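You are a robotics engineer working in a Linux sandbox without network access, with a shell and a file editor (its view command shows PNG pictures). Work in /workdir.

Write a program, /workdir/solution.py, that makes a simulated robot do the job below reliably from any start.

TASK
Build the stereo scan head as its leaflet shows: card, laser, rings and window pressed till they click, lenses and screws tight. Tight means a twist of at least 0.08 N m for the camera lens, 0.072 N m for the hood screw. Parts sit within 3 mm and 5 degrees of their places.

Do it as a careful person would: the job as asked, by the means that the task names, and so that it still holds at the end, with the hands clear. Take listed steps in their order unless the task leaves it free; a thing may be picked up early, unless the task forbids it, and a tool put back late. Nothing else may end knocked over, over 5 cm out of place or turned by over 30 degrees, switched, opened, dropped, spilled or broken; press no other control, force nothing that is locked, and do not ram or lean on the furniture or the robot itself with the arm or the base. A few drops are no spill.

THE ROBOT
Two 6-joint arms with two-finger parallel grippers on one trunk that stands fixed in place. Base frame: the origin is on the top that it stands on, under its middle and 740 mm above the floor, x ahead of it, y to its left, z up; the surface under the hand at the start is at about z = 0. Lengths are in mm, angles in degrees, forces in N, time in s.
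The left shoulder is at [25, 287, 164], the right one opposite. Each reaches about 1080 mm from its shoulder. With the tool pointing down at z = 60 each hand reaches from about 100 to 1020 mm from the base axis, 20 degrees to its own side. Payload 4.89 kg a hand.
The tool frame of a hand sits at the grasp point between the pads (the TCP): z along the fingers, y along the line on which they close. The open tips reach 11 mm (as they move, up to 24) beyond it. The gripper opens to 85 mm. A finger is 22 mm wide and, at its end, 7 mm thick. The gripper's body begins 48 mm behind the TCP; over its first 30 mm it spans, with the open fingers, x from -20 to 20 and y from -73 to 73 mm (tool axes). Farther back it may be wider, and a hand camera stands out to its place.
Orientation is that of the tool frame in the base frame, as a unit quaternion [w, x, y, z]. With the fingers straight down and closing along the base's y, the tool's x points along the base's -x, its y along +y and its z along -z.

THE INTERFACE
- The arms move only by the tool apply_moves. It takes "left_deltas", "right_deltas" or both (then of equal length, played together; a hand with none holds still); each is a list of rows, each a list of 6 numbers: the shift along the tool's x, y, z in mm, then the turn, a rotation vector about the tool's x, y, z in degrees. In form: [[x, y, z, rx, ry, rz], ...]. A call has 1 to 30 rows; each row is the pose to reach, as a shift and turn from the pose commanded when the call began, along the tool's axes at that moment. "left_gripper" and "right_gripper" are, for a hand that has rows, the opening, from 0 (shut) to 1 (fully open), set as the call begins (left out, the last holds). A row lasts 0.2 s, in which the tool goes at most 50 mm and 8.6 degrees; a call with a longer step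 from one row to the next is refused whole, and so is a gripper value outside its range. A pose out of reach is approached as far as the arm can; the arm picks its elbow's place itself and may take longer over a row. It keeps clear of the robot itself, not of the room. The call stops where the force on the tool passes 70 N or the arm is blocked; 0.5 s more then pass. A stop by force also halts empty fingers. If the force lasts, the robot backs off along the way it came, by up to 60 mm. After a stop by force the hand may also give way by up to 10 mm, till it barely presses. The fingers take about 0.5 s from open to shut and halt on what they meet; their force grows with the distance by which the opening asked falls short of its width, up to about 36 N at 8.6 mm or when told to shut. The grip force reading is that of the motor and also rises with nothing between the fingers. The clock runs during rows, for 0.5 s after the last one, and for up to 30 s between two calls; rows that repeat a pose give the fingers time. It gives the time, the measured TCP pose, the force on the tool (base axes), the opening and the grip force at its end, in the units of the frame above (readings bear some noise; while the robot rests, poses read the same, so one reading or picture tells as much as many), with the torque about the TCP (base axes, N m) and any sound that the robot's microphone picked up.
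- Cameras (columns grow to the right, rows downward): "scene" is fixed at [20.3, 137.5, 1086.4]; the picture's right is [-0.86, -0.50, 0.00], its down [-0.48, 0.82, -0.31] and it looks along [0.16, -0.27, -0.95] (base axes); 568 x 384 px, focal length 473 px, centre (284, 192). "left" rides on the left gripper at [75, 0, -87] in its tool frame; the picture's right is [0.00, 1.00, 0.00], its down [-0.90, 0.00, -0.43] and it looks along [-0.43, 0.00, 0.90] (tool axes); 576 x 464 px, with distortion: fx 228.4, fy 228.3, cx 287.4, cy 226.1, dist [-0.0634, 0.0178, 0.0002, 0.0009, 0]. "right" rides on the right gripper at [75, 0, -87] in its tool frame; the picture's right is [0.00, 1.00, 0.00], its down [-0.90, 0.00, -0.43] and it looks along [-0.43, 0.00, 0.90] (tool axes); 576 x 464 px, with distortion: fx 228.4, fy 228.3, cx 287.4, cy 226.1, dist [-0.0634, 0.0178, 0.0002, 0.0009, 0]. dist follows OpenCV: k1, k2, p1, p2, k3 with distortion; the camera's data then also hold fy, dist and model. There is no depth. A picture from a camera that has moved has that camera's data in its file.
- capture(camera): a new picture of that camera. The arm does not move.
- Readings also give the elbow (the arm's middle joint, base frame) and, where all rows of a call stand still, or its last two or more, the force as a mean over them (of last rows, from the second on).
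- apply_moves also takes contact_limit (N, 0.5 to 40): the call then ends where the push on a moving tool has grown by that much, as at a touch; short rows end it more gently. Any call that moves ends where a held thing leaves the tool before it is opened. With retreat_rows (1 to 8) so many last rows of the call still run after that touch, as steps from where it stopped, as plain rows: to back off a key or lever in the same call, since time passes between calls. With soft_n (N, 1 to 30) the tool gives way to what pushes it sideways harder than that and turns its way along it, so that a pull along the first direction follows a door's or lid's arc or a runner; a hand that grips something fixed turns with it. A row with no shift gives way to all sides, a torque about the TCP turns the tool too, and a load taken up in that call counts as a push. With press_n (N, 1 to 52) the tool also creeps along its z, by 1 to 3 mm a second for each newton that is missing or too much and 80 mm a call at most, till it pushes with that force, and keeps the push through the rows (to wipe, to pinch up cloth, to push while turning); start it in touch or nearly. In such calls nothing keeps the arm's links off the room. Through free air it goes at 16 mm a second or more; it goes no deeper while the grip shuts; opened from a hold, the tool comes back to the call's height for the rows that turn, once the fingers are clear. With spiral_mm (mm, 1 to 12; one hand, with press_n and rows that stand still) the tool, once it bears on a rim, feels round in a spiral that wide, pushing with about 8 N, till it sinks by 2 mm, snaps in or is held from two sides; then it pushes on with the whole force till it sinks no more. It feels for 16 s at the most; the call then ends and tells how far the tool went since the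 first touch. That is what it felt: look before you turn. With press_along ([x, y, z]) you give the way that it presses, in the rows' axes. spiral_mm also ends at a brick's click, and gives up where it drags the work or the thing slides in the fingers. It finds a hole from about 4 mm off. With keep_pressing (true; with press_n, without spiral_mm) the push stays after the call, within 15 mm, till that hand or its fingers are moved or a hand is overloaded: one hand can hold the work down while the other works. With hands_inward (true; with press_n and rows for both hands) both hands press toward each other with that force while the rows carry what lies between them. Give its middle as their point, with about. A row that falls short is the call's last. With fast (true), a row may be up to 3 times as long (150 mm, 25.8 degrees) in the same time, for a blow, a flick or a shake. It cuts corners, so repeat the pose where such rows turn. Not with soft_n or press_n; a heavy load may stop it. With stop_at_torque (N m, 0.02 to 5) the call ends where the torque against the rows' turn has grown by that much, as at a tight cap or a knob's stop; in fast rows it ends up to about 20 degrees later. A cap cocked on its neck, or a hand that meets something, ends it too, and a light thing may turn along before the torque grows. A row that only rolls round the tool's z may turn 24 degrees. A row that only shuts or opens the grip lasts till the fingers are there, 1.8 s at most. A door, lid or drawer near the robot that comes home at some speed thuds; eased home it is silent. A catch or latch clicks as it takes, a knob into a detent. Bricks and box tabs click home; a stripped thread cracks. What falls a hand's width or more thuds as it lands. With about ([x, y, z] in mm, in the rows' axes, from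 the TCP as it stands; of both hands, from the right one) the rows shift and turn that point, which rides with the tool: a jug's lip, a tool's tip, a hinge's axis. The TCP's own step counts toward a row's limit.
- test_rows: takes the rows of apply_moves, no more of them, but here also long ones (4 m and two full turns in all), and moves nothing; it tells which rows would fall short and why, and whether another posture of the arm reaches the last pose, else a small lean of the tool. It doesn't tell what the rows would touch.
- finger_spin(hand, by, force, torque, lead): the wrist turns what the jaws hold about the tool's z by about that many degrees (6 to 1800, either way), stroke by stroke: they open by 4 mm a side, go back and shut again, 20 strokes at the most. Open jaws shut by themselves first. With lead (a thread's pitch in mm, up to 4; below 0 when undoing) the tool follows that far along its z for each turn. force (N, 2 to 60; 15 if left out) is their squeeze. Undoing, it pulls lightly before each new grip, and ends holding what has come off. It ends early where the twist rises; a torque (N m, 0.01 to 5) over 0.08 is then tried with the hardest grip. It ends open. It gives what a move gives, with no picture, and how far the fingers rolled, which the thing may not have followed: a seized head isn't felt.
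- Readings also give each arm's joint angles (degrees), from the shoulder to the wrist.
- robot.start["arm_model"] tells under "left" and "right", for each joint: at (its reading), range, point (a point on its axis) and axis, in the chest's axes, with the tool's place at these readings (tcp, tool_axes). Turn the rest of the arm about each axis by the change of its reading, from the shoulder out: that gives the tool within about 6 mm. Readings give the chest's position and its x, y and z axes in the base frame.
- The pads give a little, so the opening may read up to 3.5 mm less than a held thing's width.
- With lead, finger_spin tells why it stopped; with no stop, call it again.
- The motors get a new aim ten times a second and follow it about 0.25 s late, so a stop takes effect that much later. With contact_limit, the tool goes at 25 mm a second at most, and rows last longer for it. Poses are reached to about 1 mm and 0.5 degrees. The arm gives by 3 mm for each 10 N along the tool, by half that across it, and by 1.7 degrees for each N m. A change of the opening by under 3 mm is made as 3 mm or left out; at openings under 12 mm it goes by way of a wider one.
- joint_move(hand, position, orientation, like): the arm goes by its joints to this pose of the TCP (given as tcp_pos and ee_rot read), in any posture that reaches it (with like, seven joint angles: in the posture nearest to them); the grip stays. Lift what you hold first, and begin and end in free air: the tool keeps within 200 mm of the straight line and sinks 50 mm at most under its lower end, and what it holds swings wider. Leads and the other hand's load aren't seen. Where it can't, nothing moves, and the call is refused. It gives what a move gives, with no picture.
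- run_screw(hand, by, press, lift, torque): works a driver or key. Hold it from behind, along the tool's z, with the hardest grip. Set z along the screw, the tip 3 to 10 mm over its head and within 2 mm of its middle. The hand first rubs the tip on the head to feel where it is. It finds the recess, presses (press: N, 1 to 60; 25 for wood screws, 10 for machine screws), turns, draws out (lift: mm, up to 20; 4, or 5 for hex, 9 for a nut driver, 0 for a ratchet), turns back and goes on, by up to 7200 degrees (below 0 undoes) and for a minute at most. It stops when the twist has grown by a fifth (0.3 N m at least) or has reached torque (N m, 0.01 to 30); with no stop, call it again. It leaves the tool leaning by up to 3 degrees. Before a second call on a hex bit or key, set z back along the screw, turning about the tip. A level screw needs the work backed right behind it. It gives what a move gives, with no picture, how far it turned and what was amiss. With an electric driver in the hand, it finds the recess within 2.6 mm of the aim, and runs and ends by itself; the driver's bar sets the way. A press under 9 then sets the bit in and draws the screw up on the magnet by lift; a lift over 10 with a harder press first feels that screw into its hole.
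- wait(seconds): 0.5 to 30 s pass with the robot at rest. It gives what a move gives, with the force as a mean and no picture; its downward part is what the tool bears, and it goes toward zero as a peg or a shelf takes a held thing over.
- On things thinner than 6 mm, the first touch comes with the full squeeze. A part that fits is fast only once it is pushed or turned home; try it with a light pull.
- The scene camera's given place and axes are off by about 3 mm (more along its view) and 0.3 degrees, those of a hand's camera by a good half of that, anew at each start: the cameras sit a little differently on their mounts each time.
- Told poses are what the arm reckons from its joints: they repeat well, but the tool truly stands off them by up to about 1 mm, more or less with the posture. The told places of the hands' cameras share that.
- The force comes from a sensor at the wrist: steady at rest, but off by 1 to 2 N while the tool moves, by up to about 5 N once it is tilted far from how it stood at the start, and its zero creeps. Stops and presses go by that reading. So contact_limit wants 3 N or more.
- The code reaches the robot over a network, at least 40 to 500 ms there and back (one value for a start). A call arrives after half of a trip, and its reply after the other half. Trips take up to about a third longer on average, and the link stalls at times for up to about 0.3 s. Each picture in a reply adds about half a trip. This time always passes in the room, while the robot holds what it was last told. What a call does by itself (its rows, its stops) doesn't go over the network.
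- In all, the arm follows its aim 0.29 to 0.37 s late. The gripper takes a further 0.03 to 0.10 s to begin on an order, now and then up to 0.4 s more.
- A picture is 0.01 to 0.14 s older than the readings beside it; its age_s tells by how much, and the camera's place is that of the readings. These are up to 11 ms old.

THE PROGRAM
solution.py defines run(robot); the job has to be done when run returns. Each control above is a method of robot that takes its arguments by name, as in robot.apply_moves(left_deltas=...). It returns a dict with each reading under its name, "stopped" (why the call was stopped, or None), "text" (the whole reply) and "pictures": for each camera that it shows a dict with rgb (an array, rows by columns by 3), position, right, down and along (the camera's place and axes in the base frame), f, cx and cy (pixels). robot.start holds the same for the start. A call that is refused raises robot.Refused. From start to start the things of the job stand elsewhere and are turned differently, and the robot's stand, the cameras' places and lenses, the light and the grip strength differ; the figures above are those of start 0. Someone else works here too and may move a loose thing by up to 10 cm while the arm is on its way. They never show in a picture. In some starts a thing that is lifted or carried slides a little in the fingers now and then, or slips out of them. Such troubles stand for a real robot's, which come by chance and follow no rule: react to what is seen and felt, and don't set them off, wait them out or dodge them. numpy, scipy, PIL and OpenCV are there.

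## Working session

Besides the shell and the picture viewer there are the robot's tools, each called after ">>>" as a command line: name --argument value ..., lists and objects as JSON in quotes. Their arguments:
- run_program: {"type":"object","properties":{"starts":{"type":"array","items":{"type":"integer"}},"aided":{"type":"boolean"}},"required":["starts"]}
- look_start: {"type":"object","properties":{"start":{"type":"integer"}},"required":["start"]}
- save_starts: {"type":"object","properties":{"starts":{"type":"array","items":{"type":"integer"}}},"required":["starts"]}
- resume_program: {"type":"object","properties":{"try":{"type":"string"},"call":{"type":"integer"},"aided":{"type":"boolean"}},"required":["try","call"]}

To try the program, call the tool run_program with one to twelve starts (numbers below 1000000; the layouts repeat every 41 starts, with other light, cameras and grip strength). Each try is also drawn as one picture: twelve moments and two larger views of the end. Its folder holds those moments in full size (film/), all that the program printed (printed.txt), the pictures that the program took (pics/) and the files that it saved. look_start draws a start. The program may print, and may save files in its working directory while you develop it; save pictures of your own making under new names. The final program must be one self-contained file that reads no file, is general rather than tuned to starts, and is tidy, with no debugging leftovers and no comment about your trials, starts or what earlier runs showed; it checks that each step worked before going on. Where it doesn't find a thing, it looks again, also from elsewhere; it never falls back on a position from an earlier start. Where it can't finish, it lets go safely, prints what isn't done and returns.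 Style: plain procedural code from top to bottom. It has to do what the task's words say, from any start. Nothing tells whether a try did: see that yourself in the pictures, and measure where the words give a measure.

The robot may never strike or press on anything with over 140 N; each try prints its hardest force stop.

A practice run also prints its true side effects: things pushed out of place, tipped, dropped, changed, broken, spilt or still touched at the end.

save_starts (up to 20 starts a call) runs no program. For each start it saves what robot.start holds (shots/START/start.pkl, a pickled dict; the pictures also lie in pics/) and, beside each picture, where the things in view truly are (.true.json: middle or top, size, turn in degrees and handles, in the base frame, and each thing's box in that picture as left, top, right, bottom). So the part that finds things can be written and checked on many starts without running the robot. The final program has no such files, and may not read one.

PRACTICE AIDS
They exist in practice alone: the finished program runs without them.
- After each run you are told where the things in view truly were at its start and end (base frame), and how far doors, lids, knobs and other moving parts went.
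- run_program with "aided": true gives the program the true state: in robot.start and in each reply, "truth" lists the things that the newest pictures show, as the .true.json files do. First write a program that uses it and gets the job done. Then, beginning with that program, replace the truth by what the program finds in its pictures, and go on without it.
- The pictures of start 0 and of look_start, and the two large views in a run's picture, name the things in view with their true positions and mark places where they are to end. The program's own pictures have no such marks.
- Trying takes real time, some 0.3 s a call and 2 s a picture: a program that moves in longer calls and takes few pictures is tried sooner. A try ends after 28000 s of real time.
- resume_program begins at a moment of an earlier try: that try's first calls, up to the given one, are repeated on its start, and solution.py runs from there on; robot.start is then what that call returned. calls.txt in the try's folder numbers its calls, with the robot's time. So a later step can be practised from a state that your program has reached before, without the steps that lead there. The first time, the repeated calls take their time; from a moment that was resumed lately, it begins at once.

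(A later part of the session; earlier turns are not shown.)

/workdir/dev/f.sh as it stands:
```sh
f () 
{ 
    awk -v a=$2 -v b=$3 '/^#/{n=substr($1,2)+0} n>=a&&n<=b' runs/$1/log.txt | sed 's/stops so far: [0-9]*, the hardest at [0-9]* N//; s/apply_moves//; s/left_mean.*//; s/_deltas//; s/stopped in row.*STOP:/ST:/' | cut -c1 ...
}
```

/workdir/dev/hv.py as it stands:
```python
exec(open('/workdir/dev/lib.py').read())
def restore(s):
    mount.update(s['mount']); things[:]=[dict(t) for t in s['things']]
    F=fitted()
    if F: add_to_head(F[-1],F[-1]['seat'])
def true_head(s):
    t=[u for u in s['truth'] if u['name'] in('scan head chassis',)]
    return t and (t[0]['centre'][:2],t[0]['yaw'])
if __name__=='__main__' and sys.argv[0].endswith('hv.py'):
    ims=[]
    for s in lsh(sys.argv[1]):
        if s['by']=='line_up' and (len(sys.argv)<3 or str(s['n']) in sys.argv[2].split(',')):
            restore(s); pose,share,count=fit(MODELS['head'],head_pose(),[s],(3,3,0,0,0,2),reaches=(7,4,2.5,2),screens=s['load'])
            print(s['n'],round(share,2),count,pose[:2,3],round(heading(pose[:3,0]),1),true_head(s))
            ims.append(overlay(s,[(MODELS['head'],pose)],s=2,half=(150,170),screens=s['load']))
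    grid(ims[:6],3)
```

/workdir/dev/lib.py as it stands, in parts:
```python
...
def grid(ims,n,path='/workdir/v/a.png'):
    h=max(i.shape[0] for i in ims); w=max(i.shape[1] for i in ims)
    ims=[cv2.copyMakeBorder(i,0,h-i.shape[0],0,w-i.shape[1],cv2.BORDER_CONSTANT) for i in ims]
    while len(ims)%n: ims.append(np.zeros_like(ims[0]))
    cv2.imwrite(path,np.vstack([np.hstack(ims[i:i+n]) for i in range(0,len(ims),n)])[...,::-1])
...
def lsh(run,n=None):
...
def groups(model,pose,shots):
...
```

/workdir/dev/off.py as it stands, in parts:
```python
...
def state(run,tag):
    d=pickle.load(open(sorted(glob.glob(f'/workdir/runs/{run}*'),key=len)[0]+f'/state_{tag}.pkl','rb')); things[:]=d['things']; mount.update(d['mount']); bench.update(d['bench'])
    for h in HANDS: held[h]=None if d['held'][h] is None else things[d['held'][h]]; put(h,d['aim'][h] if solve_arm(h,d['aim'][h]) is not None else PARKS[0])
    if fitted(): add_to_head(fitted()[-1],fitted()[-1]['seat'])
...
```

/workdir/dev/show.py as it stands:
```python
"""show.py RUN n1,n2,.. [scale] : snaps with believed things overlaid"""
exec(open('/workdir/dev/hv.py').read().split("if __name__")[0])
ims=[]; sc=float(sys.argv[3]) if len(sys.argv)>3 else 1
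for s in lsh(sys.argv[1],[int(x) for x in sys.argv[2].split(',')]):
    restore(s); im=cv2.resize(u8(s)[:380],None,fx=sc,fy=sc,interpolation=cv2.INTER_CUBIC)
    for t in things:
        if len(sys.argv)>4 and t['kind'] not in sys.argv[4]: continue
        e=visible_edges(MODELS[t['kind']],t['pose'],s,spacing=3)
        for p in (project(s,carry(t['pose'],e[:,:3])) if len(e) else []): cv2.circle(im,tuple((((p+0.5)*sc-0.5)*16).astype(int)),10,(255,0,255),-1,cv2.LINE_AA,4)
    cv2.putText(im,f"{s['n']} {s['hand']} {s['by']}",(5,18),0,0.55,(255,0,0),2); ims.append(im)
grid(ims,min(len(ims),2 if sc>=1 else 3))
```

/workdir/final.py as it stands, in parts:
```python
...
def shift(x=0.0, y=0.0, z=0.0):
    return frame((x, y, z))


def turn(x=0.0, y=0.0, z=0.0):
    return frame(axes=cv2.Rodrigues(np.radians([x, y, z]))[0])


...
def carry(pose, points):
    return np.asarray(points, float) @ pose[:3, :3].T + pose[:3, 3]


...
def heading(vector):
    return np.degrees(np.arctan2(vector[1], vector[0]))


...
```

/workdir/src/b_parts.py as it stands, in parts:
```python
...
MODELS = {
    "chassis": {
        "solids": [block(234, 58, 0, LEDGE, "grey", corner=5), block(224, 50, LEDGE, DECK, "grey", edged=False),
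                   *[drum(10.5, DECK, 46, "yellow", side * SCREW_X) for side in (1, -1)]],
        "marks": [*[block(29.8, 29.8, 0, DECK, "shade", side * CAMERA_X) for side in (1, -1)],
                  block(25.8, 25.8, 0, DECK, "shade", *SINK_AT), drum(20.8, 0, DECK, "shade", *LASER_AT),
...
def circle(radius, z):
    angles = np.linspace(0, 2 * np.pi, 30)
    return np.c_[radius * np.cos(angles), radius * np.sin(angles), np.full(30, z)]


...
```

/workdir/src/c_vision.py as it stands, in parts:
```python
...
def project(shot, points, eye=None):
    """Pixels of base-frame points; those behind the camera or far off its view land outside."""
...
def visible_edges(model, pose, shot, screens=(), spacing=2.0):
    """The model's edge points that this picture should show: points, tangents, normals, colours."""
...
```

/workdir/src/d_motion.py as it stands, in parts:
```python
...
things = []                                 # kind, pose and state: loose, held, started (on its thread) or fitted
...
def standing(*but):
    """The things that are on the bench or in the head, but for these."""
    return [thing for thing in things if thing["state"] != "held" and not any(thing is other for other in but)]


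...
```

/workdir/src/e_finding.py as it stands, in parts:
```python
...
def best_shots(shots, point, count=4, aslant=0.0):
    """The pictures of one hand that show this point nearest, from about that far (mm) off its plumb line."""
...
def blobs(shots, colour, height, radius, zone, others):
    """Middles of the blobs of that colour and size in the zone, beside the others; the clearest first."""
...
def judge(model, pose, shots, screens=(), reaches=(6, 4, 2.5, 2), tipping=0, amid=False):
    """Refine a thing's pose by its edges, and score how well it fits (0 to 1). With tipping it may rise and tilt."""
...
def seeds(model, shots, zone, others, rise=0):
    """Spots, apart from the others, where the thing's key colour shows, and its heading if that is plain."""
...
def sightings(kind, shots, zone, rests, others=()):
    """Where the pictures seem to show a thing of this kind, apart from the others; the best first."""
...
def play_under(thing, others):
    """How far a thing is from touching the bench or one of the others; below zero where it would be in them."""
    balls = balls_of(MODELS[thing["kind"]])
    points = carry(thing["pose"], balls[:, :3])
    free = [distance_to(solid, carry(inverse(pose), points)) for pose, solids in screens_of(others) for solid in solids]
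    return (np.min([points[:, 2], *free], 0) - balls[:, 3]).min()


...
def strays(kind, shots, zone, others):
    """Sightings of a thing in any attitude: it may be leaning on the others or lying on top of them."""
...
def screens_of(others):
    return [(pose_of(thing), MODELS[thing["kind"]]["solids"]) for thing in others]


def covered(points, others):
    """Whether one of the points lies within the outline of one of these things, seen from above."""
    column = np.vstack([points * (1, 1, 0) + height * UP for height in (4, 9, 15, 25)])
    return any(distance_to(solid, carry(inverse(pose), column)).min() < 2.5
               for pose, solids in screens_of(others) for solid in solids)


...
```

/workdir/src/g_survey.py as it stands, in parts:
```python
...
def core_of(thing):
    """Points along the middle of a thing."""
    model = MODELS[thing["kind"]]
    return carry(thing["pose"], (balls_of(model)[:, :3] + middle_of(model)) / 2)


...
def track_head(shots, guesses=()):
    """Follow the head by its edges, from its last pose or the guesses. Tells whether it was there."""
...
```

```bash
cd /workdir; . dev/f.sh; f 042_start42 300 420 190 | grep -v "^  > probe\|touch" | awk 'NR<45 || NR>95' | head -80
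```

```text
#300 607.2  {'right': 5, 'contact_limit': 5} r:[355.9, -28.1, 132.1] F[-0.5, 1.2, 0.3] w22.8  
  > handover [ 0.31 -0.06  0.05  0.06  0.03  0.07]
#301 608.5  {'right': 1, 'right_gripper': 0.0} r:[356.1, -28.2, 132.1] F[0.2, 0.5, 0.6] w9.1 
#302 609.7  {'left': 1, 'left_gripper': 0.18235294117647058} l:[350.4, 12.6, 116.4] F[-0.8, -1.4, 0.6] w16.1 
#303 611.5  {'left': 5} l:[369.8, 48.6, 145.0] F[-0.8, -1.1, 0.8] w16.1  
#304 616.1  {'left': 19} l:[437.8, 482.3, 467.8] F[0.1, -0.8, 0.5] w16.1  
#305 621.1  {'right': 21} r:[87.2, -123.9, 123.1] F[-0.4, -0.6, 0.3] w9.1  
#306 snap right by line_up
  > head 1.03 1 366 [ 0.42  1.18  0.    0.    0.   -0.32]
#307 622.6  {'right': 1, 'contact_limit': 6} r:[86.4, -124.9, 111.0] F[-0.7, -1.0, -0.1] w9.1  
#308 624.4  {'right': 5, 'contact_limit': 4} r:[87.0, -124.6, 98.1] F[-1.0, -1.0, 0.1] w9.1  
#309 626.8  {'right': 16, 'contact_limit': 3.5} r:[87.0, -124.6, 91.3] F[-0.8, 0.9, 1.1] w9.1 ST:stopped in row 9 (right hand): the force on the tool changed by as much as was asked; the com
#310 632.6  {'right': 27, 'contact_limit': 3.5} r:[87.0, -123.5, 76.9] F[-0.4, 0.0, 0.7] w8.8 ST:stopped in row 26 (right hand): the force on the tool changed by as much as was asked; the co
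#311 633.8  {'right': 1, 'right_gripper': 0.18588235294117647} r:[86.9, -123.5, 76.9] F[-0.6, -0.3, 0.9] w15.0 
#312 634.8  {'right': 1} r:[86.7, -124.1, 85.3] F[-0.6, -0.5, 0.6] w15.0  
#313 636.1  {'right': 3} r:[86.5, -124.3, 134.8] F[-0.9, -0.2, -0.5] w15.0  
  > fitted screw 0.0
#314 637.2  {'right': 1, 'right_gripper': 0.21176470588235294} r:[86.4, -124.4, 134.7] F[-1.1, -0.6, -0.2] w18.5 
#315 642.5  {'right': 22} r:[85.7, -124.7, 124.1] F[-0.9, -0.3, 1.0] w18.5  
#316 644.0  {'right': 4} r:[86.6, -124.6, 122.9] F[-0.7, -0.7, 0.7] w18.5  
#317 snap right by line_up
  > head 0.7 7 140 [0.47 0.64 0.   0.   0.   0.13]
#318 645.6  {'right': 2} r:[86.6, -125.4, 93.5] F[-0.6, -0.9, 0.9] w18.5  
#319 646.8  {'right': 1, 'right_gripper': 0.0} r:[86.3, -125.5, 93.7] F[-0.7, -0.8, 0.8] w0.0 
#320 649.2  {'right': 13, 'contact_limit': 3} r:[86.5, -125.7, 81.8] F[0.1, 0.0, 1.3] w0.0 ST:stopped in row 9 (right hand): the force on the tool changed by as much as was asked; the comman
  > top 4.28
#321 650.1  {'right': 1} r:[86.6, -125.2, 89.7] F[-1.2, -0.5, 0.3] w0.0  
#322 651.3  {'right': 1, 'right_gripper': 0.18823529411764706} r:[86.5, -125.2, 89.6] F[-1.0, 0.2, 0.2] w16.1 
#323 654.2  {'right': 13, 'contact_limit': 3} r:[86.7, -125.0, 73.5] F[-0.4, 0.1, 1.6] w16.1 ST:stopped in row 11 (right hand): the force on the tool changed by as much as was asked; the com
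  > top -0.25
#324 655.8  {'right': 4, 'right_gripper': 0.2} r:[86.4, -125.1, 73.8] F[-0.5, -1.0, 0.4] w16.1  
#325 657.7  {'right': 5, 'right_gripper': 0.0} r:[85.9, -125.5, 73.8] F[-0.6, -0.1, 0.5] w8.8  
#326 659.5  {'right': 5, 'right_gripper': 0.2} r:[85.8, -125.5, 73.7] F[-0.3, -0.1, 0.6] w17.5  
#327 661.4  {'right': 5, 'right_gripper': 0.0} r:[86.1, -125.3, 73.8] F[-0.8, 0.1, 0.7] w8.8  
#328 663.4  {'right': 5, 'right_gripper': 0.2} r:[86.0, -125.3, 74.3] F[-0.9, -0.4, -0.3] w17.5  
#329 665.4  {'right': 5, 'right_gripper': 0.0} r:[85.9, -125.0, 74.3] F[-0.7, 0.0, 0.7] w8.8  
#330 667.3  {'right': 5, 'right_gripper': 0.2} r:[86.4, -125.0, 74.2] F[-0.9, -0.4, 0.4] w17.5  
#331 669.3  {'right': 5, 'right_gripper': 0.0} r:[86.6, -125.5, 73.9] F[-0.5, -0.6, -0.1] w8.8  
#332 671.2  {'right': 5, 'right_gripper': 0.2} r:[86.5, -125.6, 73.8] F[-0.4, -0.6, -0.2] w17.5  
#333 673.2  {'right': 5, 'right_gripper': 0.0} r:[86.4, -125.7, 73.6] F[-1.2, -0.3, 0.6] w8.8  
#334 675.1  {'right': 5, 'right_gripper': 0.2} r:[86.3, -125.8, 73.5] F[-0.4, -0.4, -0.1] w17.5  
#335 677.1  {'right': 5, 'right_gripper': 0.0} r:[86.2, -125.7, 73.8] F[-0.7, 0.3, 0.8] w8.8  
#336 679.1  {'right': 5, 'right_gripper': 0.2} r:[86.1, -125.8, 73.7] F[-1.4, 0.5, 0.4] w17.5  
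#337 681.9  {'right': 5, 'right_gripper': 0.0} r:[86.2, -125.8, 73.6] F[-0.2, 0.1, 0.7] w8.8  
#389 804.4  {'right': 5, 'right_gripper': 0.0} r:[86.5, -125.6, 73.8] F[-0.8, 0.2, 0.0] w8.8  
#390 806.4  {'right': 5, 'right_gripper': 0.2} r:[86.0, -125.6, 73.5] F[-0.7, 0.2, -0.6] w17.5  
#391 808.4  {'right': 5, 'right_gripper': 0.0} r:[86.5, -125.5, 73.7] F[-0.5, 0.2, 0.2] w8.8  
#392 810.4  {'right': 5, 'right_gripper': 0.2} r:[86.3, -125.6, 73.6] F[-1.5, -0.1, 0.3] w17.5  
#393 812.3  {'right': 5, 'right_gripper': 0.0} r:[86.2, -125.6, 73.7] F[-1.1, 0.1, 1.0] w8.8  
#394 814.3  {'right': 5, 'right_gripper': 0.2} r:[86.1, -125.6, 74.6] F[-1.0, -0.1, 0.3] w17.5  
#395 816.2  {'right': 5, 'right_gripper': 0.0} r:[87.3, -124.5, 77.0] F[0.2, 1.0, 8.3] w0.0  
#396 818.0  {'right': 5, 'right_gripper': 0.2} r:[87.1, -126.0, 74.1] F[1.1, -2.8, 9.5] w18.5  
#397 820.6  {'right': 5, 'right_gripper': 0.0} r:[87.9, -124.9, 77.1] F[-1.2, -0.3, 3.2] w0.0 ST:stopped in row 5 (right hand): the held thing left the tool; the commanded pose is now the me
#398 822.4  {'right': 5, 'right_gripper': 0.2} r:[86.2, -125.9, 75.8] F[-0.5, -1.7, 9.7] w17.5  
#399 824.9  {'right': 5, 'right_gripper': 0.0} r:[87.6, -125.3, 76.8] F[-1.0, -0.2, 2.4] w0.0 ST:stopped in row 5 (right hand): the held thing left the tool; the commanded pose is now the me
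#400 826.7  {'right': 5, 'right_gripper': 0.2} r:[86.5, -125.2, 74.8] F[-0.8, -0.8, 4.9] w17.8  
#401 828.7  {'right': 5, 'right_gripper': 0.0} r:[86.5, -125.4, 73.8] F[-0.5, 0.8, 0.4] w0.0 ST:stopped in row 5 (right hand): the held thing left the tool; the commanded pose is now the mea
#402 830.5  {'right': 5, 'right_gripper': 0.2} r:[86.8, -125.4, 73.6] F[-1.1, 0.4, 0.9] w16.8  
#403 832.4  {'right': 5, 'right_gripper': 0.0} r:[86.8, -125.4, 73.5] F[-0.9, 0.1, 0.3] w0.0  
#404 834.4  {'right': 5, 'right_gripper': 0.2} r:[86.6, -125.5, 74.3] F[-1.4, 0.1, 0.6] w16.8  
#405 836.4  {'right': 5, 'right_gripper': 0.0} r:[86.7, -125.5, 74.2] F[-0.7, 0.8, 0.7] w0.0  
#406 837.5  {'right': 1, 'right_gripper': 0.18823529411764706} r:[86.6, -125.5, 74.2] F[-0.8, 0.7, 0.3] w16.1 
#407 839.1  {'right': 4} r:[86.5, -125.5, 74.0] F[-0.3, 0.1, 0.1] w16.1  
#408 841.6 finger_spin {'hand': 'right', 'by': 70.0, 'lead': 0.01, 'torque': 0.08, 'force': 60} r:[86.6, -125.4, 74.1] F[-0.4, 0.1, 0.2] w0.0 
  > spin the jaws are shut, and hold nothing [ -0.1   -0.08  -0.1    0.11   0.03 -35.15]
#409 842.8  {'right': 2} r:[86.6, -125.4, 74.1] F[0.1, -0.2, 0.1] w0.0  
#410 845.0 finger_spin {'hand': 'right', 'by': 70.0, 'lead': 0.01, 'torque': 0.08, 'force': 60} r:[86.6, -125.4, 74.1] F[-0.4, -0.1, 0.3] w0.0 
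  > spin the jaws are shut, and hold nothing [ -0.1   -0.08  -0.1    0.11   0.03 -35.15]
#411 846.2  {'right': 2} r:[86.6, -125.4, 74.0] F[0.1, 0.3, 0.0] w0.0  
#412 848.5 finger_spin {'hand': 'right', 'by': 70.0, 'lead': 0.01, 'torque': 0.08, 'force': 60} r:[86.6, -125.4, 74.0] F[-0.2, 0.1, 0.4] w0.0 
  > spin the jaws are shut, and hold nothing [ -0.1   -0.08   0.     0.19   0.18 -34.64]
#413 849.6  {'right': 2} r:[86.6, -125.4, 74.0] F[0.1, 0.2, 0.2] w0.0  
#414 851.9 finger_spin {'hand': 'right', 'by': 70.0, 'lead': 0.01, 'torque': 0.08, 'force': 60} r:[86.6, -125.4, 74.0] F[0.2, 0.4, 0.0] w0.0 
  > spin the jaws are shut, and hold nothing [ -0.1   -0.08   0.     0.19   0.18 -35.15]
#415 853.0  {'right': 2} r:[86.6, -125.4, 74.0] F[0.3, 0.3, 0.2] w0.0  
#416 855.3 finger_spin {'hand': 'right', 'by': 70.0, 'lead': 0.01, 'torque': 0.08, 'force': 60} r:[86.6, -125.4, 74.0] F[0.3, 0.3, 0.0] w0.0 
  > spin the jaws are shut, and hold nothing [ -0.1   -0.08   0.     0.19   0.18 -35.15]
#417 856.5  {'right': 2} r:[86.7, -125.2, 89.9] F[-1.0, -0.1, -0.4] w0.0  
#418 858.2  {'right': 5} r:[86.7, -125.4, 93.5] F[-0.4, 0.3, -0.7] w0.0  
#419 859.2  {'right': 1, 'right_gripper': 0.0} r:[86.7, -125.4, 93.5] F[-0.6, 0.2, -0.9] w0.0 
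```

```bash
cd /workdir; grep snap runs/042_start42/log.txt | awk '{n=substr($1,2)+0} n>285 && !/survey/' | tr '\n' ';'
```

```text
#286 snap left by fit_part;#289 snap left by approach;#306 snap right by line_up;#317 snap right by line_up;#424 snap right by look_round;#426 snap right by look_round;#428 snap right by look_round;#431 snap right by approach;#444 snap right by line_up;#449 snap left by look_round;#451 snap left by look_round;#453 snap left by look_round;#458 snap right by line_up;#493 snap left by approach;#506 snap left by line_up;#595 snap left by look_round;#598 snap left by look_round;#600 snap left by look_round;#602 snap left by look_round;#608 snap right by look_round;#610 snap right by look_round;#612 snap right by look_round;#614 snap right by look_round;#619 snap left by approach;#632 snap left by approach;#639 snap left by line_up;#670 snap left by approach;#683 snap left by line_up;#705 snap right by line_up;#742 snap right by look_round;#744 snap right by look_round;#746 snap right by look_round;#750 snap left by look_round;#755 snap left by look_round;#757 snap left by look_round;#759 snap left by look_round;#764 snap right by look_round;#766 snap right by look_round;#768 snap right by look_round;#770 snap right by look_round;#832 snap left by look_round;#834 snap left by look_round;#836 snap left by look_round;#839 snap left by look_round;#842 snap left by look_round;#844 snap left by look_round;#846 snap left by look_round;#848 snap left by look_round;#909 snap left by look_round;#911 snap left by look_round;#913 snap left by look_round;#915 snap left by look_round;#918 snap right by look_round;#920 snap right by look_round;#922 snap right by look_round;#924 snap right by look_round;#981 snap right by look_round;#983 snap right by look_round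;#985 snap right by look_round;#987 snap right by look_round;#990 snap left by look_round;#992 snap left by look_round;#994 snap left by look_round;#997 snap right by approach;#1000 snap right by look_round;#1002 snap right by look_round;#1004 snap right by look_round;
```

```bash
cd /workdir; python3 dev/show.py 042_start42 306,317,424,428,444,458 0.9 chassis,screw
```

```text
(no output)
```

View /workdir/v/a.png

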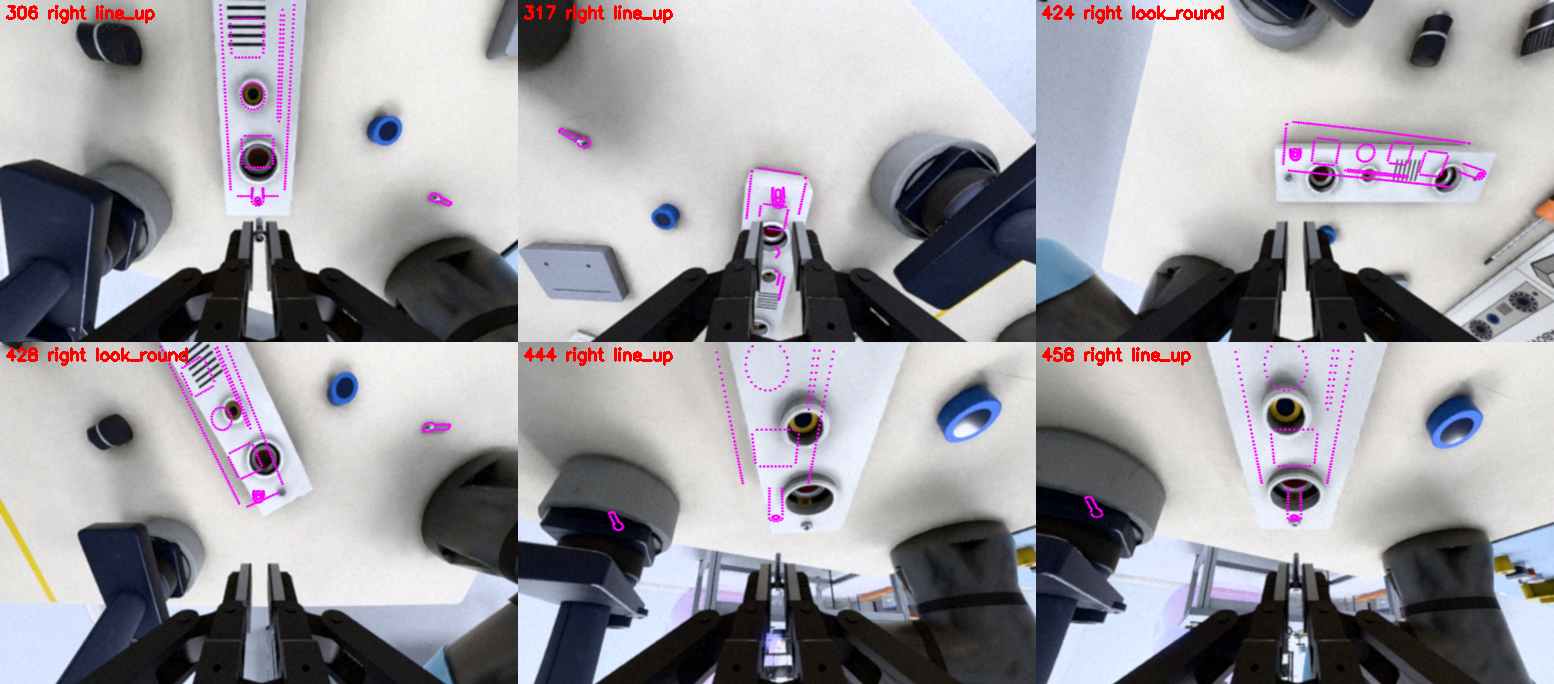

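```bash
cd /workdir; dev/sm 042_start54 'rose|short|touch|probe' 150 | awk '/===== 7 screw/{p=1} p' | head -120; grep "found lens" runs/042_start54/log.txt
```

```text
===== 7 screw 334
 > way screw right 33.08 False 25 45.0
 > close screw [0.81 0.5 0.81 0.48] 0.9 [-0.12 0.15 -1.12 -0.6 0. 0.07]
 > head 0.87 7 215 [-1.06 0.48 0. 0. 0. 0.19]
 > TROUBLE the screw does not go in
 > way screw right 33.91 False 25 45.0
 > close screw [0.75 0.48 0.76 0.5 ] 0.92 [ 0.11 1.27 1. 0.19 0. -0.02]
 > head 0.87 7 217 [-0.15 -0.15 0. 0. 0. 0.04]
 > TROUBLE the screw does not go in
 > way screw right 33.91 False 25 45.0
 > close screw [0.67 0.32 0.75 0.75 0.47 0.45] 0.92 [-0.32 -0.34 -2.97 -1.09 -0. 0.12]
 > head 0.87 7 216 [ 0.32 0.04 0. 0. 0. -0.01]
 > fitted screw 0.0
 > head 0.91 1 380 [ 1.42 -0.4 0. 0. 0. -0.22]
 > top 3.78
 > top -0.45
 > top -0.72
 > tightened screw True -0.26
 > head 0.93 1 374 [ 0.04 -0.61 0. 0. 0. -0.86]
===== 8 screw 536
 > way screw left 1.84 False 20 40.0
 > close screw [0.61 0.42 0.69 0.54 0.51 0.23] 0.75 [-0.14 0.67 -1.26 3.77 0. -0.41]
 > way screw left 33.54 False 20 0.0
 > close screw [0.42 0.29 0.32 0.3 0.26 0.15] 0.38 [ 0.23 0.46 2.11 2.15 0. -0.23]
 > head 0.78 1 1395 [0.19 0.4 0. 0. 0. 0.02]
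 > head 0.59 1 710 [ 0.1 -0.07 0. 0. 0. -0.24]
 > way screw left 33.45 False 20 0.0
 > close screw [0.47 0.34 0.56 0.45 0.39 0.14] 0.48 [ 0.13 0.95 0.43 3.18 -0.14 -5.34]
 > TROUBLE the left hand missed the screw
 > way screw left 33.27 False 25 45.0
 > close screw [0.87 0.66 0.86 0.63] 0.94 [ 0.04 -2.74 0.33 4.51 0. -0.49]
 > head 0.78 7 355 [ 0.16 0.65 0. 0. 0. -0.22]
 > fitted screw 0.0
 > head 0.95 1 396 [ 0.04 -0.15 0. 0. 0. 0.19]
 > top 4.08
 > top -0.55
 > top -0.82
 > tightened screw True -0.26
 > head 0.98 1 391 [ 0.49 -0.44 0. 0. 0. -0.29]
===== 9 lens 708
 > way lens left 32.25 False 40.8 0.0
 > close lens [0. 0.01] 0.19 [-0. 0. -0. 0. 0. -0.]
 > head 0.8 1 1233 [ 0.3 -0.07 0. 0. 0. -0.01]
 > way lens right 6.43 rough 58.05 27.57
 > close lens [0.58 0.38 0.58 0.41 0.38 0.37 0.18 0.13 0.11] 0.52 [ 0.08 0.18 1.6 0.1 0. -0.01]
 > way lens left 32.6 False 40.8 0.0
 > close lens [0.43 0.37 0.79 0.37 0.35 0.26] 0.75 [ -0.07 -9.87 -1.38 -16.97 0. 0.89]
 > way lens right 29.2 False 40.8 0.0
 > close lens [0.76 0.48 0.76 0.37 0.36 0.3 ] 0.7 [ 0.11 0.67 2.1 0.95 -0. -0.05]
 > handover [-0.01 0.41 0.28 -0.07 -0.08 0.06]
 > head 0.94 1 394 [0.01 0.36 0. 0. 0. 0.13]
 > fitted lens 0.0
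 > head 0.83 7 574 [ 0.18 0.1 0. 0. 0. -0.18]
 > top -0.82
 > tightened lens True -0.82
 > head 0.81 7 542 [ 0.51 4.96 0. 0. 0. -4.87]
===== 10 lens 798
 > head 0.9 13 2922 [-0.15 -0.06 0. 0. 0. -0.06]
 > head 0.68 1 1138 [-0.65 -0.33 0. 0. 0. -0.09]
 > head 0.88 13 2132 [ 0.55 0.11 0. 0. 0. -0. ]
 > head 0.85 13 1837 [0.03 0.09 0. 0. 0. 0.07]
 > head 0.86 13 3132 [-0.04 0.1 0. 0. 0. 0.02]
 > head 0.69 1 1182 [-0.47 -0.61 0. 0. 0. -0.19]
 > head 0.87 13 2624 [0.61 0.59 0. 0. 0. 0.27]
 > head 0.84 13 2880 [-0.15 -0.01 0. 0. 0. -0.21]
 > LATE
 > cpu 585.75 real 2825.6
  > found lens 0.84 [248.8  138.32  12.  ] [ 1.   -0.02  0.05] False [0. 0.]
  > found lens 0.79 [78.49 21.87 12.  ] [ 0.65 -0.76  0.05] False [0. 0.]
  > found lens 0.52 [176.42 173.82  12.  ] [ 0.77 -0.64  0.05] False [0. 0.]
  > found lens 0.58 [ 565.21 -243.79   27.87] [ 0.56  0.72 -0.4 ] False [26.59  5.38]
  > found lens 0.52 [176.15 173.58  12.  ] [ 0.77 -0.63  0.05] False [0. 0.]
  > found lens 0.69 [ 565.12 -296.96   12.  ] [ 0.47 -0.88  0.05] False [0. 0.]
  > found lens 0.53 [ 587.39 -237.76   12.  ] [ 0.22 -0.98  0.05] False [0. 0.]
```

```bash
cd /workdir; grep -E "snap|found lens" runs/042_start54/log.txt | awk '/^#/{n=substr($1,2)+0} n>700 && !/survey/' | tr '\n' ';' | cut -c1-1800; python3 dev/show.py 042_start54 711,714,716,718,724,728 0.9 lens
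```

```text
#708 snap left by tighten;#711 snap left by approach;#714 snap left by look_round;#716 snap left by look_round;#718 snap left by look_round;#724 snap right by approach;#739 snap left by approach;#744 snap right by approach;#761 snap left by line_up;#770 snap left by line_up;#798 snap left by tighten;  > found lens 0.52 [176.42 173.82  12.  ] [ 0.77 -0.64  0.05] False [0. 0.];#858 snap right by look_round;#861 snap right by look_round;#863 snap right by look_round;#865 snap right by look_round;  > found lens 0.58 [ 565.21 -243.79   27.87] [ 0.56  0.72 -0.4 ] False [26.59  5.38];#927 snap left by look_round;#929 snap left by look_round;#931 snap left by look_round;#934 snap left by look_round;  > found lens 0.52 [176.15 173.58  12.  ] [ 0.77 -0.63  0.05] False [0. 0.];#1051 snap right by look_round;#1054 snap right by look_round;#1056 snap right by look_round;#1058 snap right by look_round;  > found lens 0.69 [ 565.12 -296.96   12.  ] [ 0.47 -0.88  0.05] False [0. 0.];#1121 snap left by look_round;#1124 snap left by look_round;#1126 snap left by look_round;#1128 snap left by look_round;  > found lens 0.53 [ 587.39 -237.76   12.  ] [ 0.22 -0.98  0.05] False [0. 0.];#1189 snap left by look_round;#1192 snap left by look_round;#1194 snap left by look_round;#1196 snap left by look_round;
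```

View /workdir/runs/042_start54/film.png

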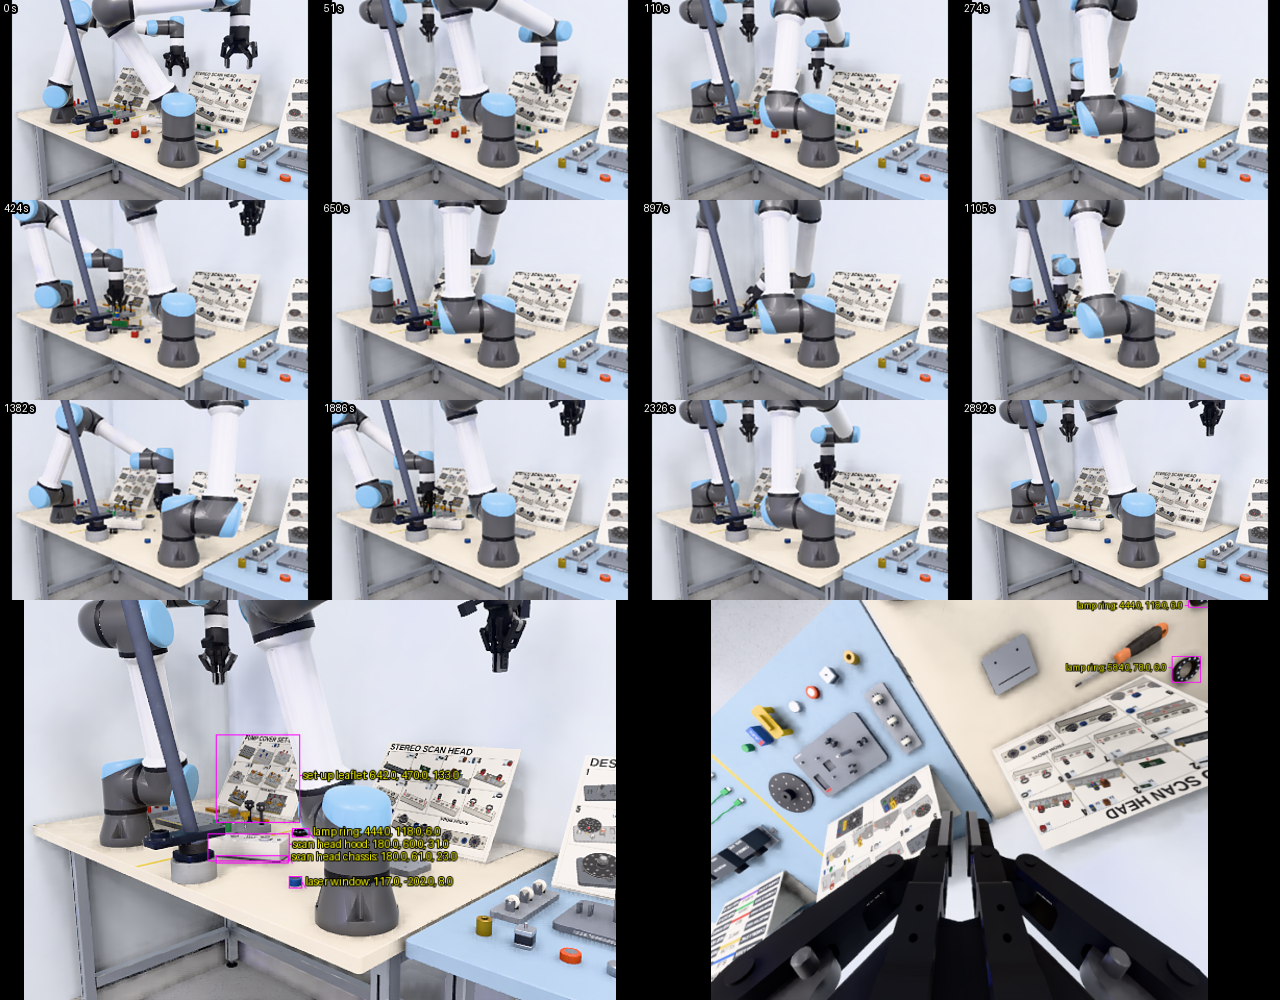

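```bash
cd /workdir; python3 dev/show.py 042_start54 711,714,718,724,739,744,858,861,865 0.9 lens
```

```text
(no output)
```

View /workdir/v/a.png

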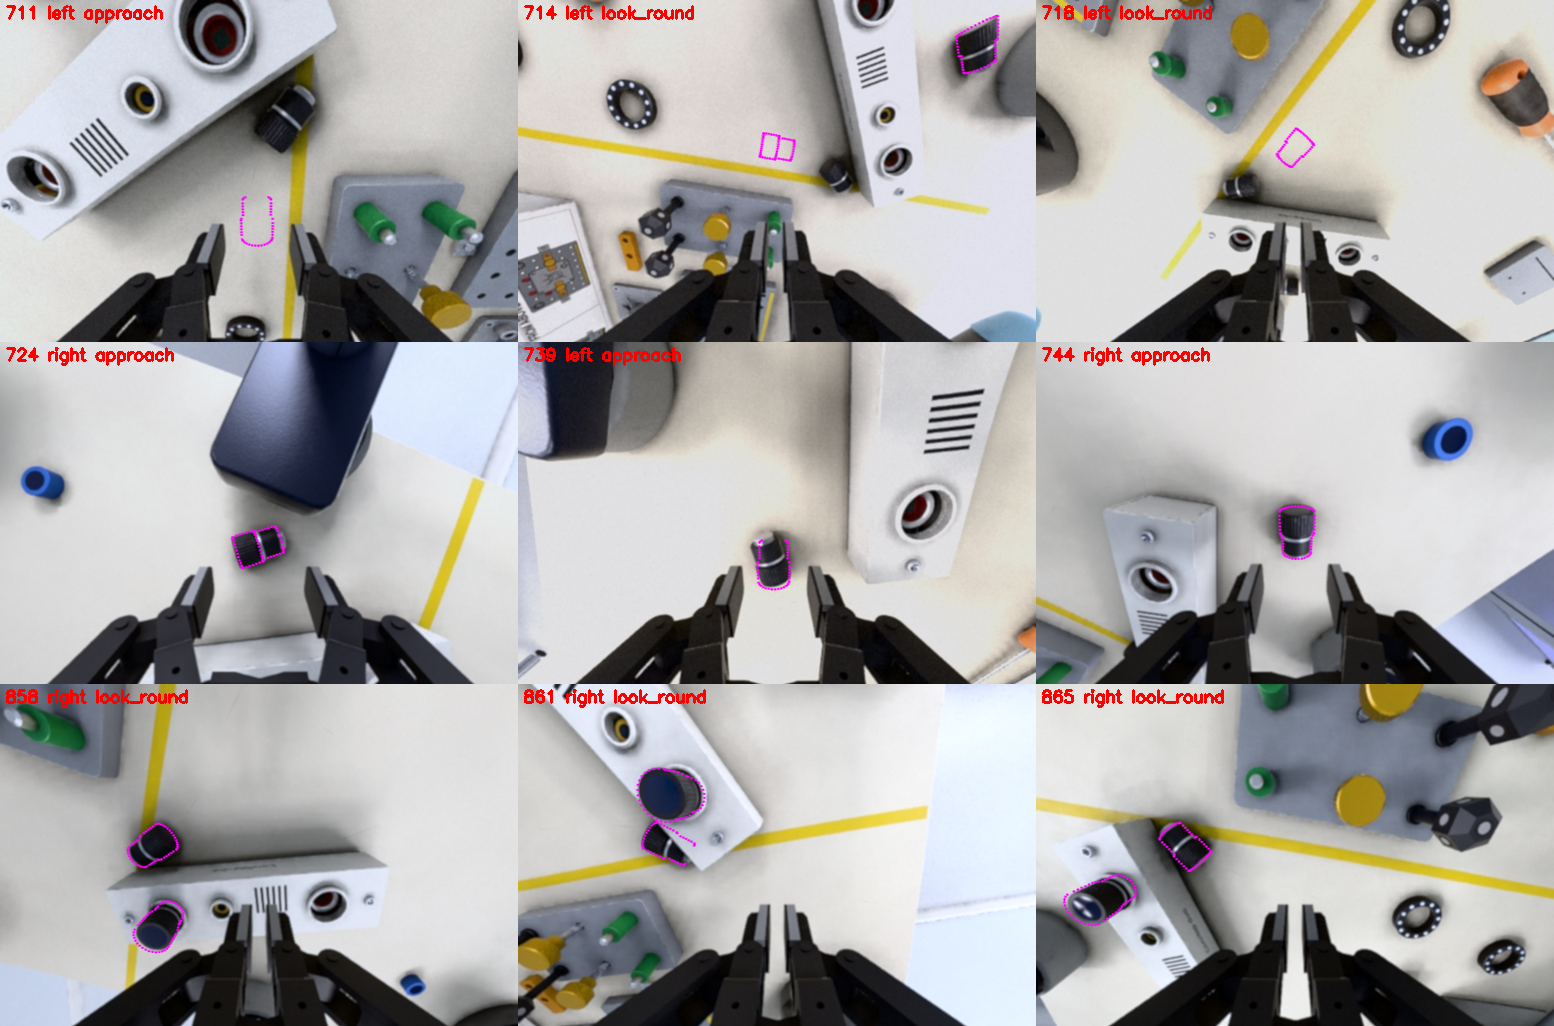

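```bash
cd /workdir; cat > dev/t4.py <<'E'
exec(open('/workdir/dev/off.py').read()); exec(open('/workdir/dev/hv.py').read().split("if __name__")[0].split('\n',1)[1])
state('042_start54',9)
for ns in ([714,716,718],[858,861,863,865]):
    S=lsh('042_start54',ns); restore(S[0]); things[:]=[t for t in things if not(t['kind']=='lens' and t['state']=='loose' and t['pose'][1,3]>100)]
    track_head(S)
    P=np.array([192,162,13.]); zone=(P[0]-70,P[0]+70,P[1]-70,P[1]+70); M=MODELS['lens']
    print('seeds',[s[0] for s in seeds(M,S,zone,standing())], 'raw',blobs(S,'dark',13,13,zone,standing()))
    for f in sightings('lens',S,zone,M['rests'],standing())[:3]+strays('lens',S,zone,standing())[:3]:
        print('stray' in f,round(f['score'],2),round(f['alike'],2),round(f['share'],2),f['pose'][:3,3],f['pose'][:3,2],play_under(f,standing()),covered(core_of(f),standing()))
    T=shift(176.4,173.8,0)@turn(z=heading((0.77,-0.64)))@shift(23)@M['rests'][0]
    for s in S:
        j=judge(M,T,[s],screens_of(standing())); a=judge(M,T,[s],screens_of(standing()),amid=True); print(s['n'],j['score'].round(2),j['alike'].round(2),round(j['share'],2),a['score'].round(2),groups(M,j['pose'],[s]))
    print('views',[s['n'] for s in best_shots(S,P,3)])
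E
python3 dev/t4.py
```

```text
  > head 0.8 1 1233 [ 0.3  -0.07  0.    0.    0.   -0.01]
seeds [array([194., 146.,  13.]), array([206.,  92.,  13.])] raw [[194. 146.  13.]
 [206.  92.  13.]]
False 0.25 0.66 0.09 [214.39 105.45  12.  ] [-0.14 -0.99  0.05] -13.994674114823123 True
False 0.23 0.38 0.14 [167.06 146.05  12.  ] [1.   0.06 0.05] -5.546226531738313 False
False 0.22 0.38 0.13 [201.18 170.28  12.  ] [ 0.14 -0.99  0.05] 0.4897294187254708 False
True 0.4 0.72 0.24 [150.19 121.93  94.77] [ 0. -0. -1.] -1.4577638475442747 True
True 0.39 0.71 0.27 [178.43 116.52  83.57] [-0.81  0.17 -0.57] -2.430124740456204 True
True 0.32 0.49 0.29 [155.43 120.25 103.58] [ 0.01  0.02 -1.  ] 7.269251765569013 True
714 0.42 0.29 0.63 0.46 -6:dark0.79/1 -5:dark0.04/17 -3:dark0.42/11 -2:dark0.62/14 0:metal0.89/5 1:dark0.82/18 2:metal0.11/18 3:dark1.00/28
716 0.34 0.29 0.39 0.36 -6:dark0.33/15 -5:dark0.02/15 -3:dark0.37/23 -2:dark0.44/13 0:metal0.89/5 1:dark0.94/19 2:metal0.33/19 3:dark1.00/19
718 0.34 0.26 0.43 0.35 -6:dark0.45/4 -5:dark0.02/11 -3:dark0.41/19 -2:dark0.42/11 0:metal0.89/6 1:dark0.73/19 2:metal0.13/19 3:dark0.97/26
views [716, 714, 718]
  > head 0.68 1 1138 [-0.65 -0.33  0.    0.    0.   -0.09]
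seeds [array([202., 152.,  13.])] raw [[202. 152.  13.]]
False 0.47 0.48 0.47 [176.99 172.54  12.  ] [ 0.77 -0.63  0.05] 0.4897294187254708 False
False 0.24 0.45 0.13 [208.84 157.27  41.  ] [ 0. -0. -1.] 3.552713678800501e-15 False
False 0.23 0.55 0.1 [224.17 131.85  12.  ] [-0.41  0.91  0.05] 0.4897294187254708 False
True 0.54 0.55 0.53 [177.04 172.62  12.  ] [ 0.77 -0.63  0.05] 0.7490155173315891 False
True 0.24 0.69 0.12 [182.94 151.3   64.55] [-0.32  0.62 -0.71] -3.3015628384786844 False
True 0.23 0.67 0.13 [188.41 152.53  71.19] [ 0.26 -0.11 -0.96] 8.904874518311594 False
858 0.34 0.23 0.52 0.36 -5:dark0.05/18 -4:dark1.00/1 -3:dark0.41/3 -2:dark0.63/16 0:metal0.69/5 1:dark0.90/17 2:metal0.01/17 3:dark1.00/31
861 0.78 0.7 0.85 0.79 -6:dark0.87/20 -5:dark0.72/13 -4:dark0.94/2 -3:dark0.34/11 -2:dark0.90/13 0:metal1.00/9 1:dark0.56/19 2:metal0.76/22 3:dark0.91/15
863 0.47 0.38 0.59 0.51 -6:dark0.40/12 -5:dark0.07/18 -4:dark1.00/1 -2:dark0.59/13 0:metal0.42/24 1:dark0.96/20 2:metal0.78/23 3:dark1.00/18
865 0.23 0.2 0.27 0.24 -6:dark0.35/18 -5:dark0.00/6 -4:dark0.00/2 -3:dark0.22/23 -2:dark0.29/7 -1:dark0.21/1 0:metal0.63/7 1:dark0.81/21 2:metal0.21/20 3:dark1.00/19
views [863, 861, 865]
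```

```bash
cd /workdir; cat > dev/t5.py <<'E'
exec(open('/workdir/dev/hv.py').read().split("if __name__")[0])
ims=[];M=MODELS['lens']
T=shift(177.0,172.6,0)@turn(z=heading((0.77,-0.63)))@shift(23)@M['rests'][0]
for s in lsh('042_start54',[711,714,716,718,858,863,865,724]):
    restore(s); 
    if s['n']==724: T=[t for t in things if t['kind']=='lens'][-1]['pose']
    p=project(s,carry(T,[(0,0,23)]))[0].astype(int)
    L=s['layers'][max(p[1]-50,0):p[1]+50,max(p[0]-50,0):p[0]+50]/4096; l=L[...,:3].mean(2)
    im=cv2.applyColorMap(np.uint8(np.clip(l/0.6,0,1)*255),cv2.COLORMAP_TURBO)[...,::-1]
    im=cv2.resize(im,None,fx=3.5,fy=3.5,interpolation=cv2.INTER_NEAREST)
    e=visible_edges(M,T,s)
    for q in project(s,carry(T,e[:,:3])): cv2.circle(im,tuple(((q-np.maximum(p-50,0)+0.5)*3.5).astype(int)),1,(255,255,255),-1)
    ims.append(im)
grid(ims,4)
E
python3 dev/t5.py
```

```text
(no output)
```

View /workdir/v/a.png

```text
read_image /workdir/v/a.png failed: ret.returncode=1, ret.stderr=b'convert: the picture is 7096x2848 pixels; each side may be at most 4096\n'
```

```bash
cd /workdir; sed -i "s/    if s\['n'\]==724: T=.*/    T=min([t for t in things if t['kind']=='lens'],key=lambda t:t['pose'][1,3])['pose'] if s['n']==724 else T0/; s/^T=shift/T0=shift/" dev/t5.py; python3 dev/t5.py
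```

```text
(no output)
```

View /workdir/v/a.png

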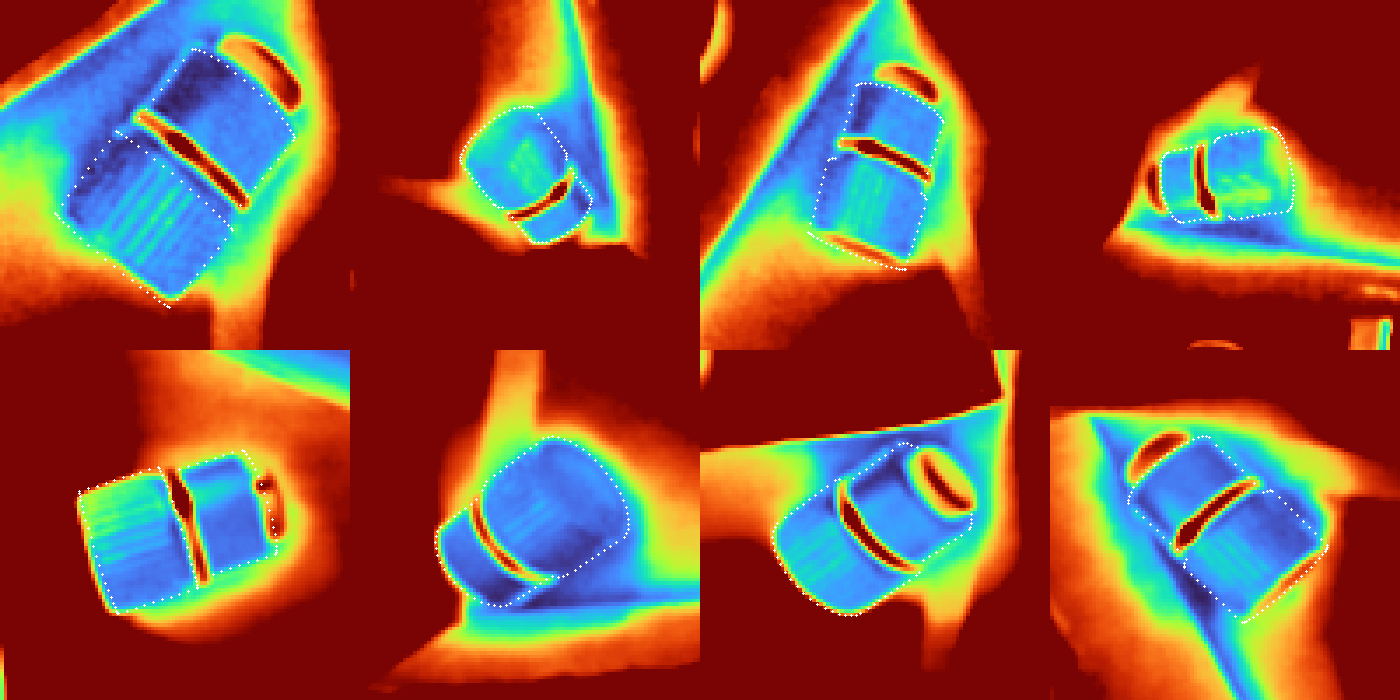

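```bash
cd /workdir; dev/sm 042_start54 'rose|short|touch' 150 | awk '/===== 7 screw/{p=1} p' | grep -E "probe|TROU|fitted" | head -64 | sed 's/ > probe//' | paste - - | cut -c1-120; for d in runs/042_* runs/039_*; do echo -n "${d:5} "; awk '/> way screw/{l=$NF} /> handover/{l="H"} /===== /{s=$3} /> probe/&&s=="screw"{n++} /> fitted screw|screw does not go in/{printf "%s:%d%s ", l, n, ($0~/fitted/?"":"X"); n=0}' $d/log.txt; echo; done
```

```text
 [0. 0.] [-13.75 0.27] 22.13	 [0. 0.] [-13.57 0.55] 21.93
 [0.6 0. ] [-14.13 -0.85] 22.13	 [-0.6 0. ] [-13.46 0.57] 22.03
 [ 0. -0.6] [-13.6 -0.48] 22.03	 [0. 0.6] [-14.08 0.8 ] 21.83
 [0.6 0. ] [-13.08 0.11] 21.93	 [-0.6 0. ] [-14.06 -0.59] 21.83
 [ 0. -0.6] [-13.56 -0.04] 21.93	 [0. 0.6] [-14.1 0.13] 21.93
 [-0.8 -0.4] [-14.18 -0.28] 21.93	 [0.8 0.4] [-13.25 0.19] 22.13
 [ 0.8 -0.4] [-13.3 -0.08] 22.13	 [-0.8 0.4] [-14.65 0.52] 21.93
 [ 0. -0.6] [-13. -0.06] 21.93	 [0. 0.6] [-14.43 -0.08] 22.03
 [-0.8 0.6] [-14.14 0.8 ] 21.93	 [ 0.8 -0.6] [-12.92 -0.87] 21.83
 [-0.8 -0.6] [-14.35 -0.3 ] 21.93	 [0.8 0.6] [-13.36 0.12] 21.93
 > TROUBLE the screw does not go in	 [0. 0.] [-15.09 -0.4 ] 23.91
 [0. 0.] [-14.79 0. ] 24.01	 [0.6 0. ] [-14.95 -0.19] 24.11
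 [-0.6 0. ] [-14.58 0.83] 23.91	 [ 0. -0.6] [-14.87 -0.41] 24.01
 [0. 0.6] [-15.84 0.52] 24.11	 [0.6 0. ] [-14.48 0.18] 24.11
 [-0.6 0. ] [-15.23 -0.23] 24.01	 [ 0. -0.6] [-15.41 -1.14] 24.11
 [0. 0.6] [-14.08 0.75] 23.91	 [-0.8 -0.4] [-16.42 -0.17] 24.11
 [0.8 0.4] [-14.21 0.31] 23.71	 [ 0.8 -0.4] [-14.38 0.04] 23.91
 [-0.8 0.4] [-15.31 0.25] 23.91	 [ 0. -0.6] [-15.55 -0.76] 23.91
 [0. 0.6] [-15.04 0.72] 23.71	 [-0.8 0.6] [-15.09 1.02] 23.71
 [ 0.8 -0.6] [-14.6 -1.42] 23.91	 [-0.8 -0.6] [-15.12 -0.59] 23.81
 [0.8 0.6] [-14.93 1.06] 24.01	 > TROUBLE the screw does not go in
 [0. 0.] [-12.96 -0.2 ] 21.12	 [0. 0.] [-7.94 0.8 ] 11.32
 > fitted screw 0.0	 > TROUBLE the left hand missed the screw
 [0. 0.] [-12.96 0.49] 21.15	 [0. 0.] [-7.51 -0.05] 11.55
 > fitted screw 0.0	 [0. 0.] [0.47 0.18] 2.73
 > fitted lens 0.0	
042_start101 H:1 45.0:1 
042_start41 H:1 
042_start42 H:2 45.0:20X 45.0:20X 45.0:20X 45.0:12 
042_start43 45.0:1 H:1 
042_start45 H:4 H:2 
042_start46 
042_start47 H:3 H:6 
042_start48 45.0:12 H:1 
042_start50 45.0:14 45.0:1 
042_start51 H:2 H:1 
042_start54 45.0:20X 45.0:20X 45.0:2 45.0:2 
042_start98 45.0:1 H:2 
039_start44 45.0:2 H:1 
039_start49 H:1 H:1 
039_start52 H:20X H:1 H:2 
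039_start53 H:1 H:1 
039_start55 H:6 H:2 
039_start56 H:1 H:1 
039_start57 H:1 H:1 
039_start58 H:1 H:4 
039_start59 H:5 45.0:20X 45.0:11 
039_start60 
```

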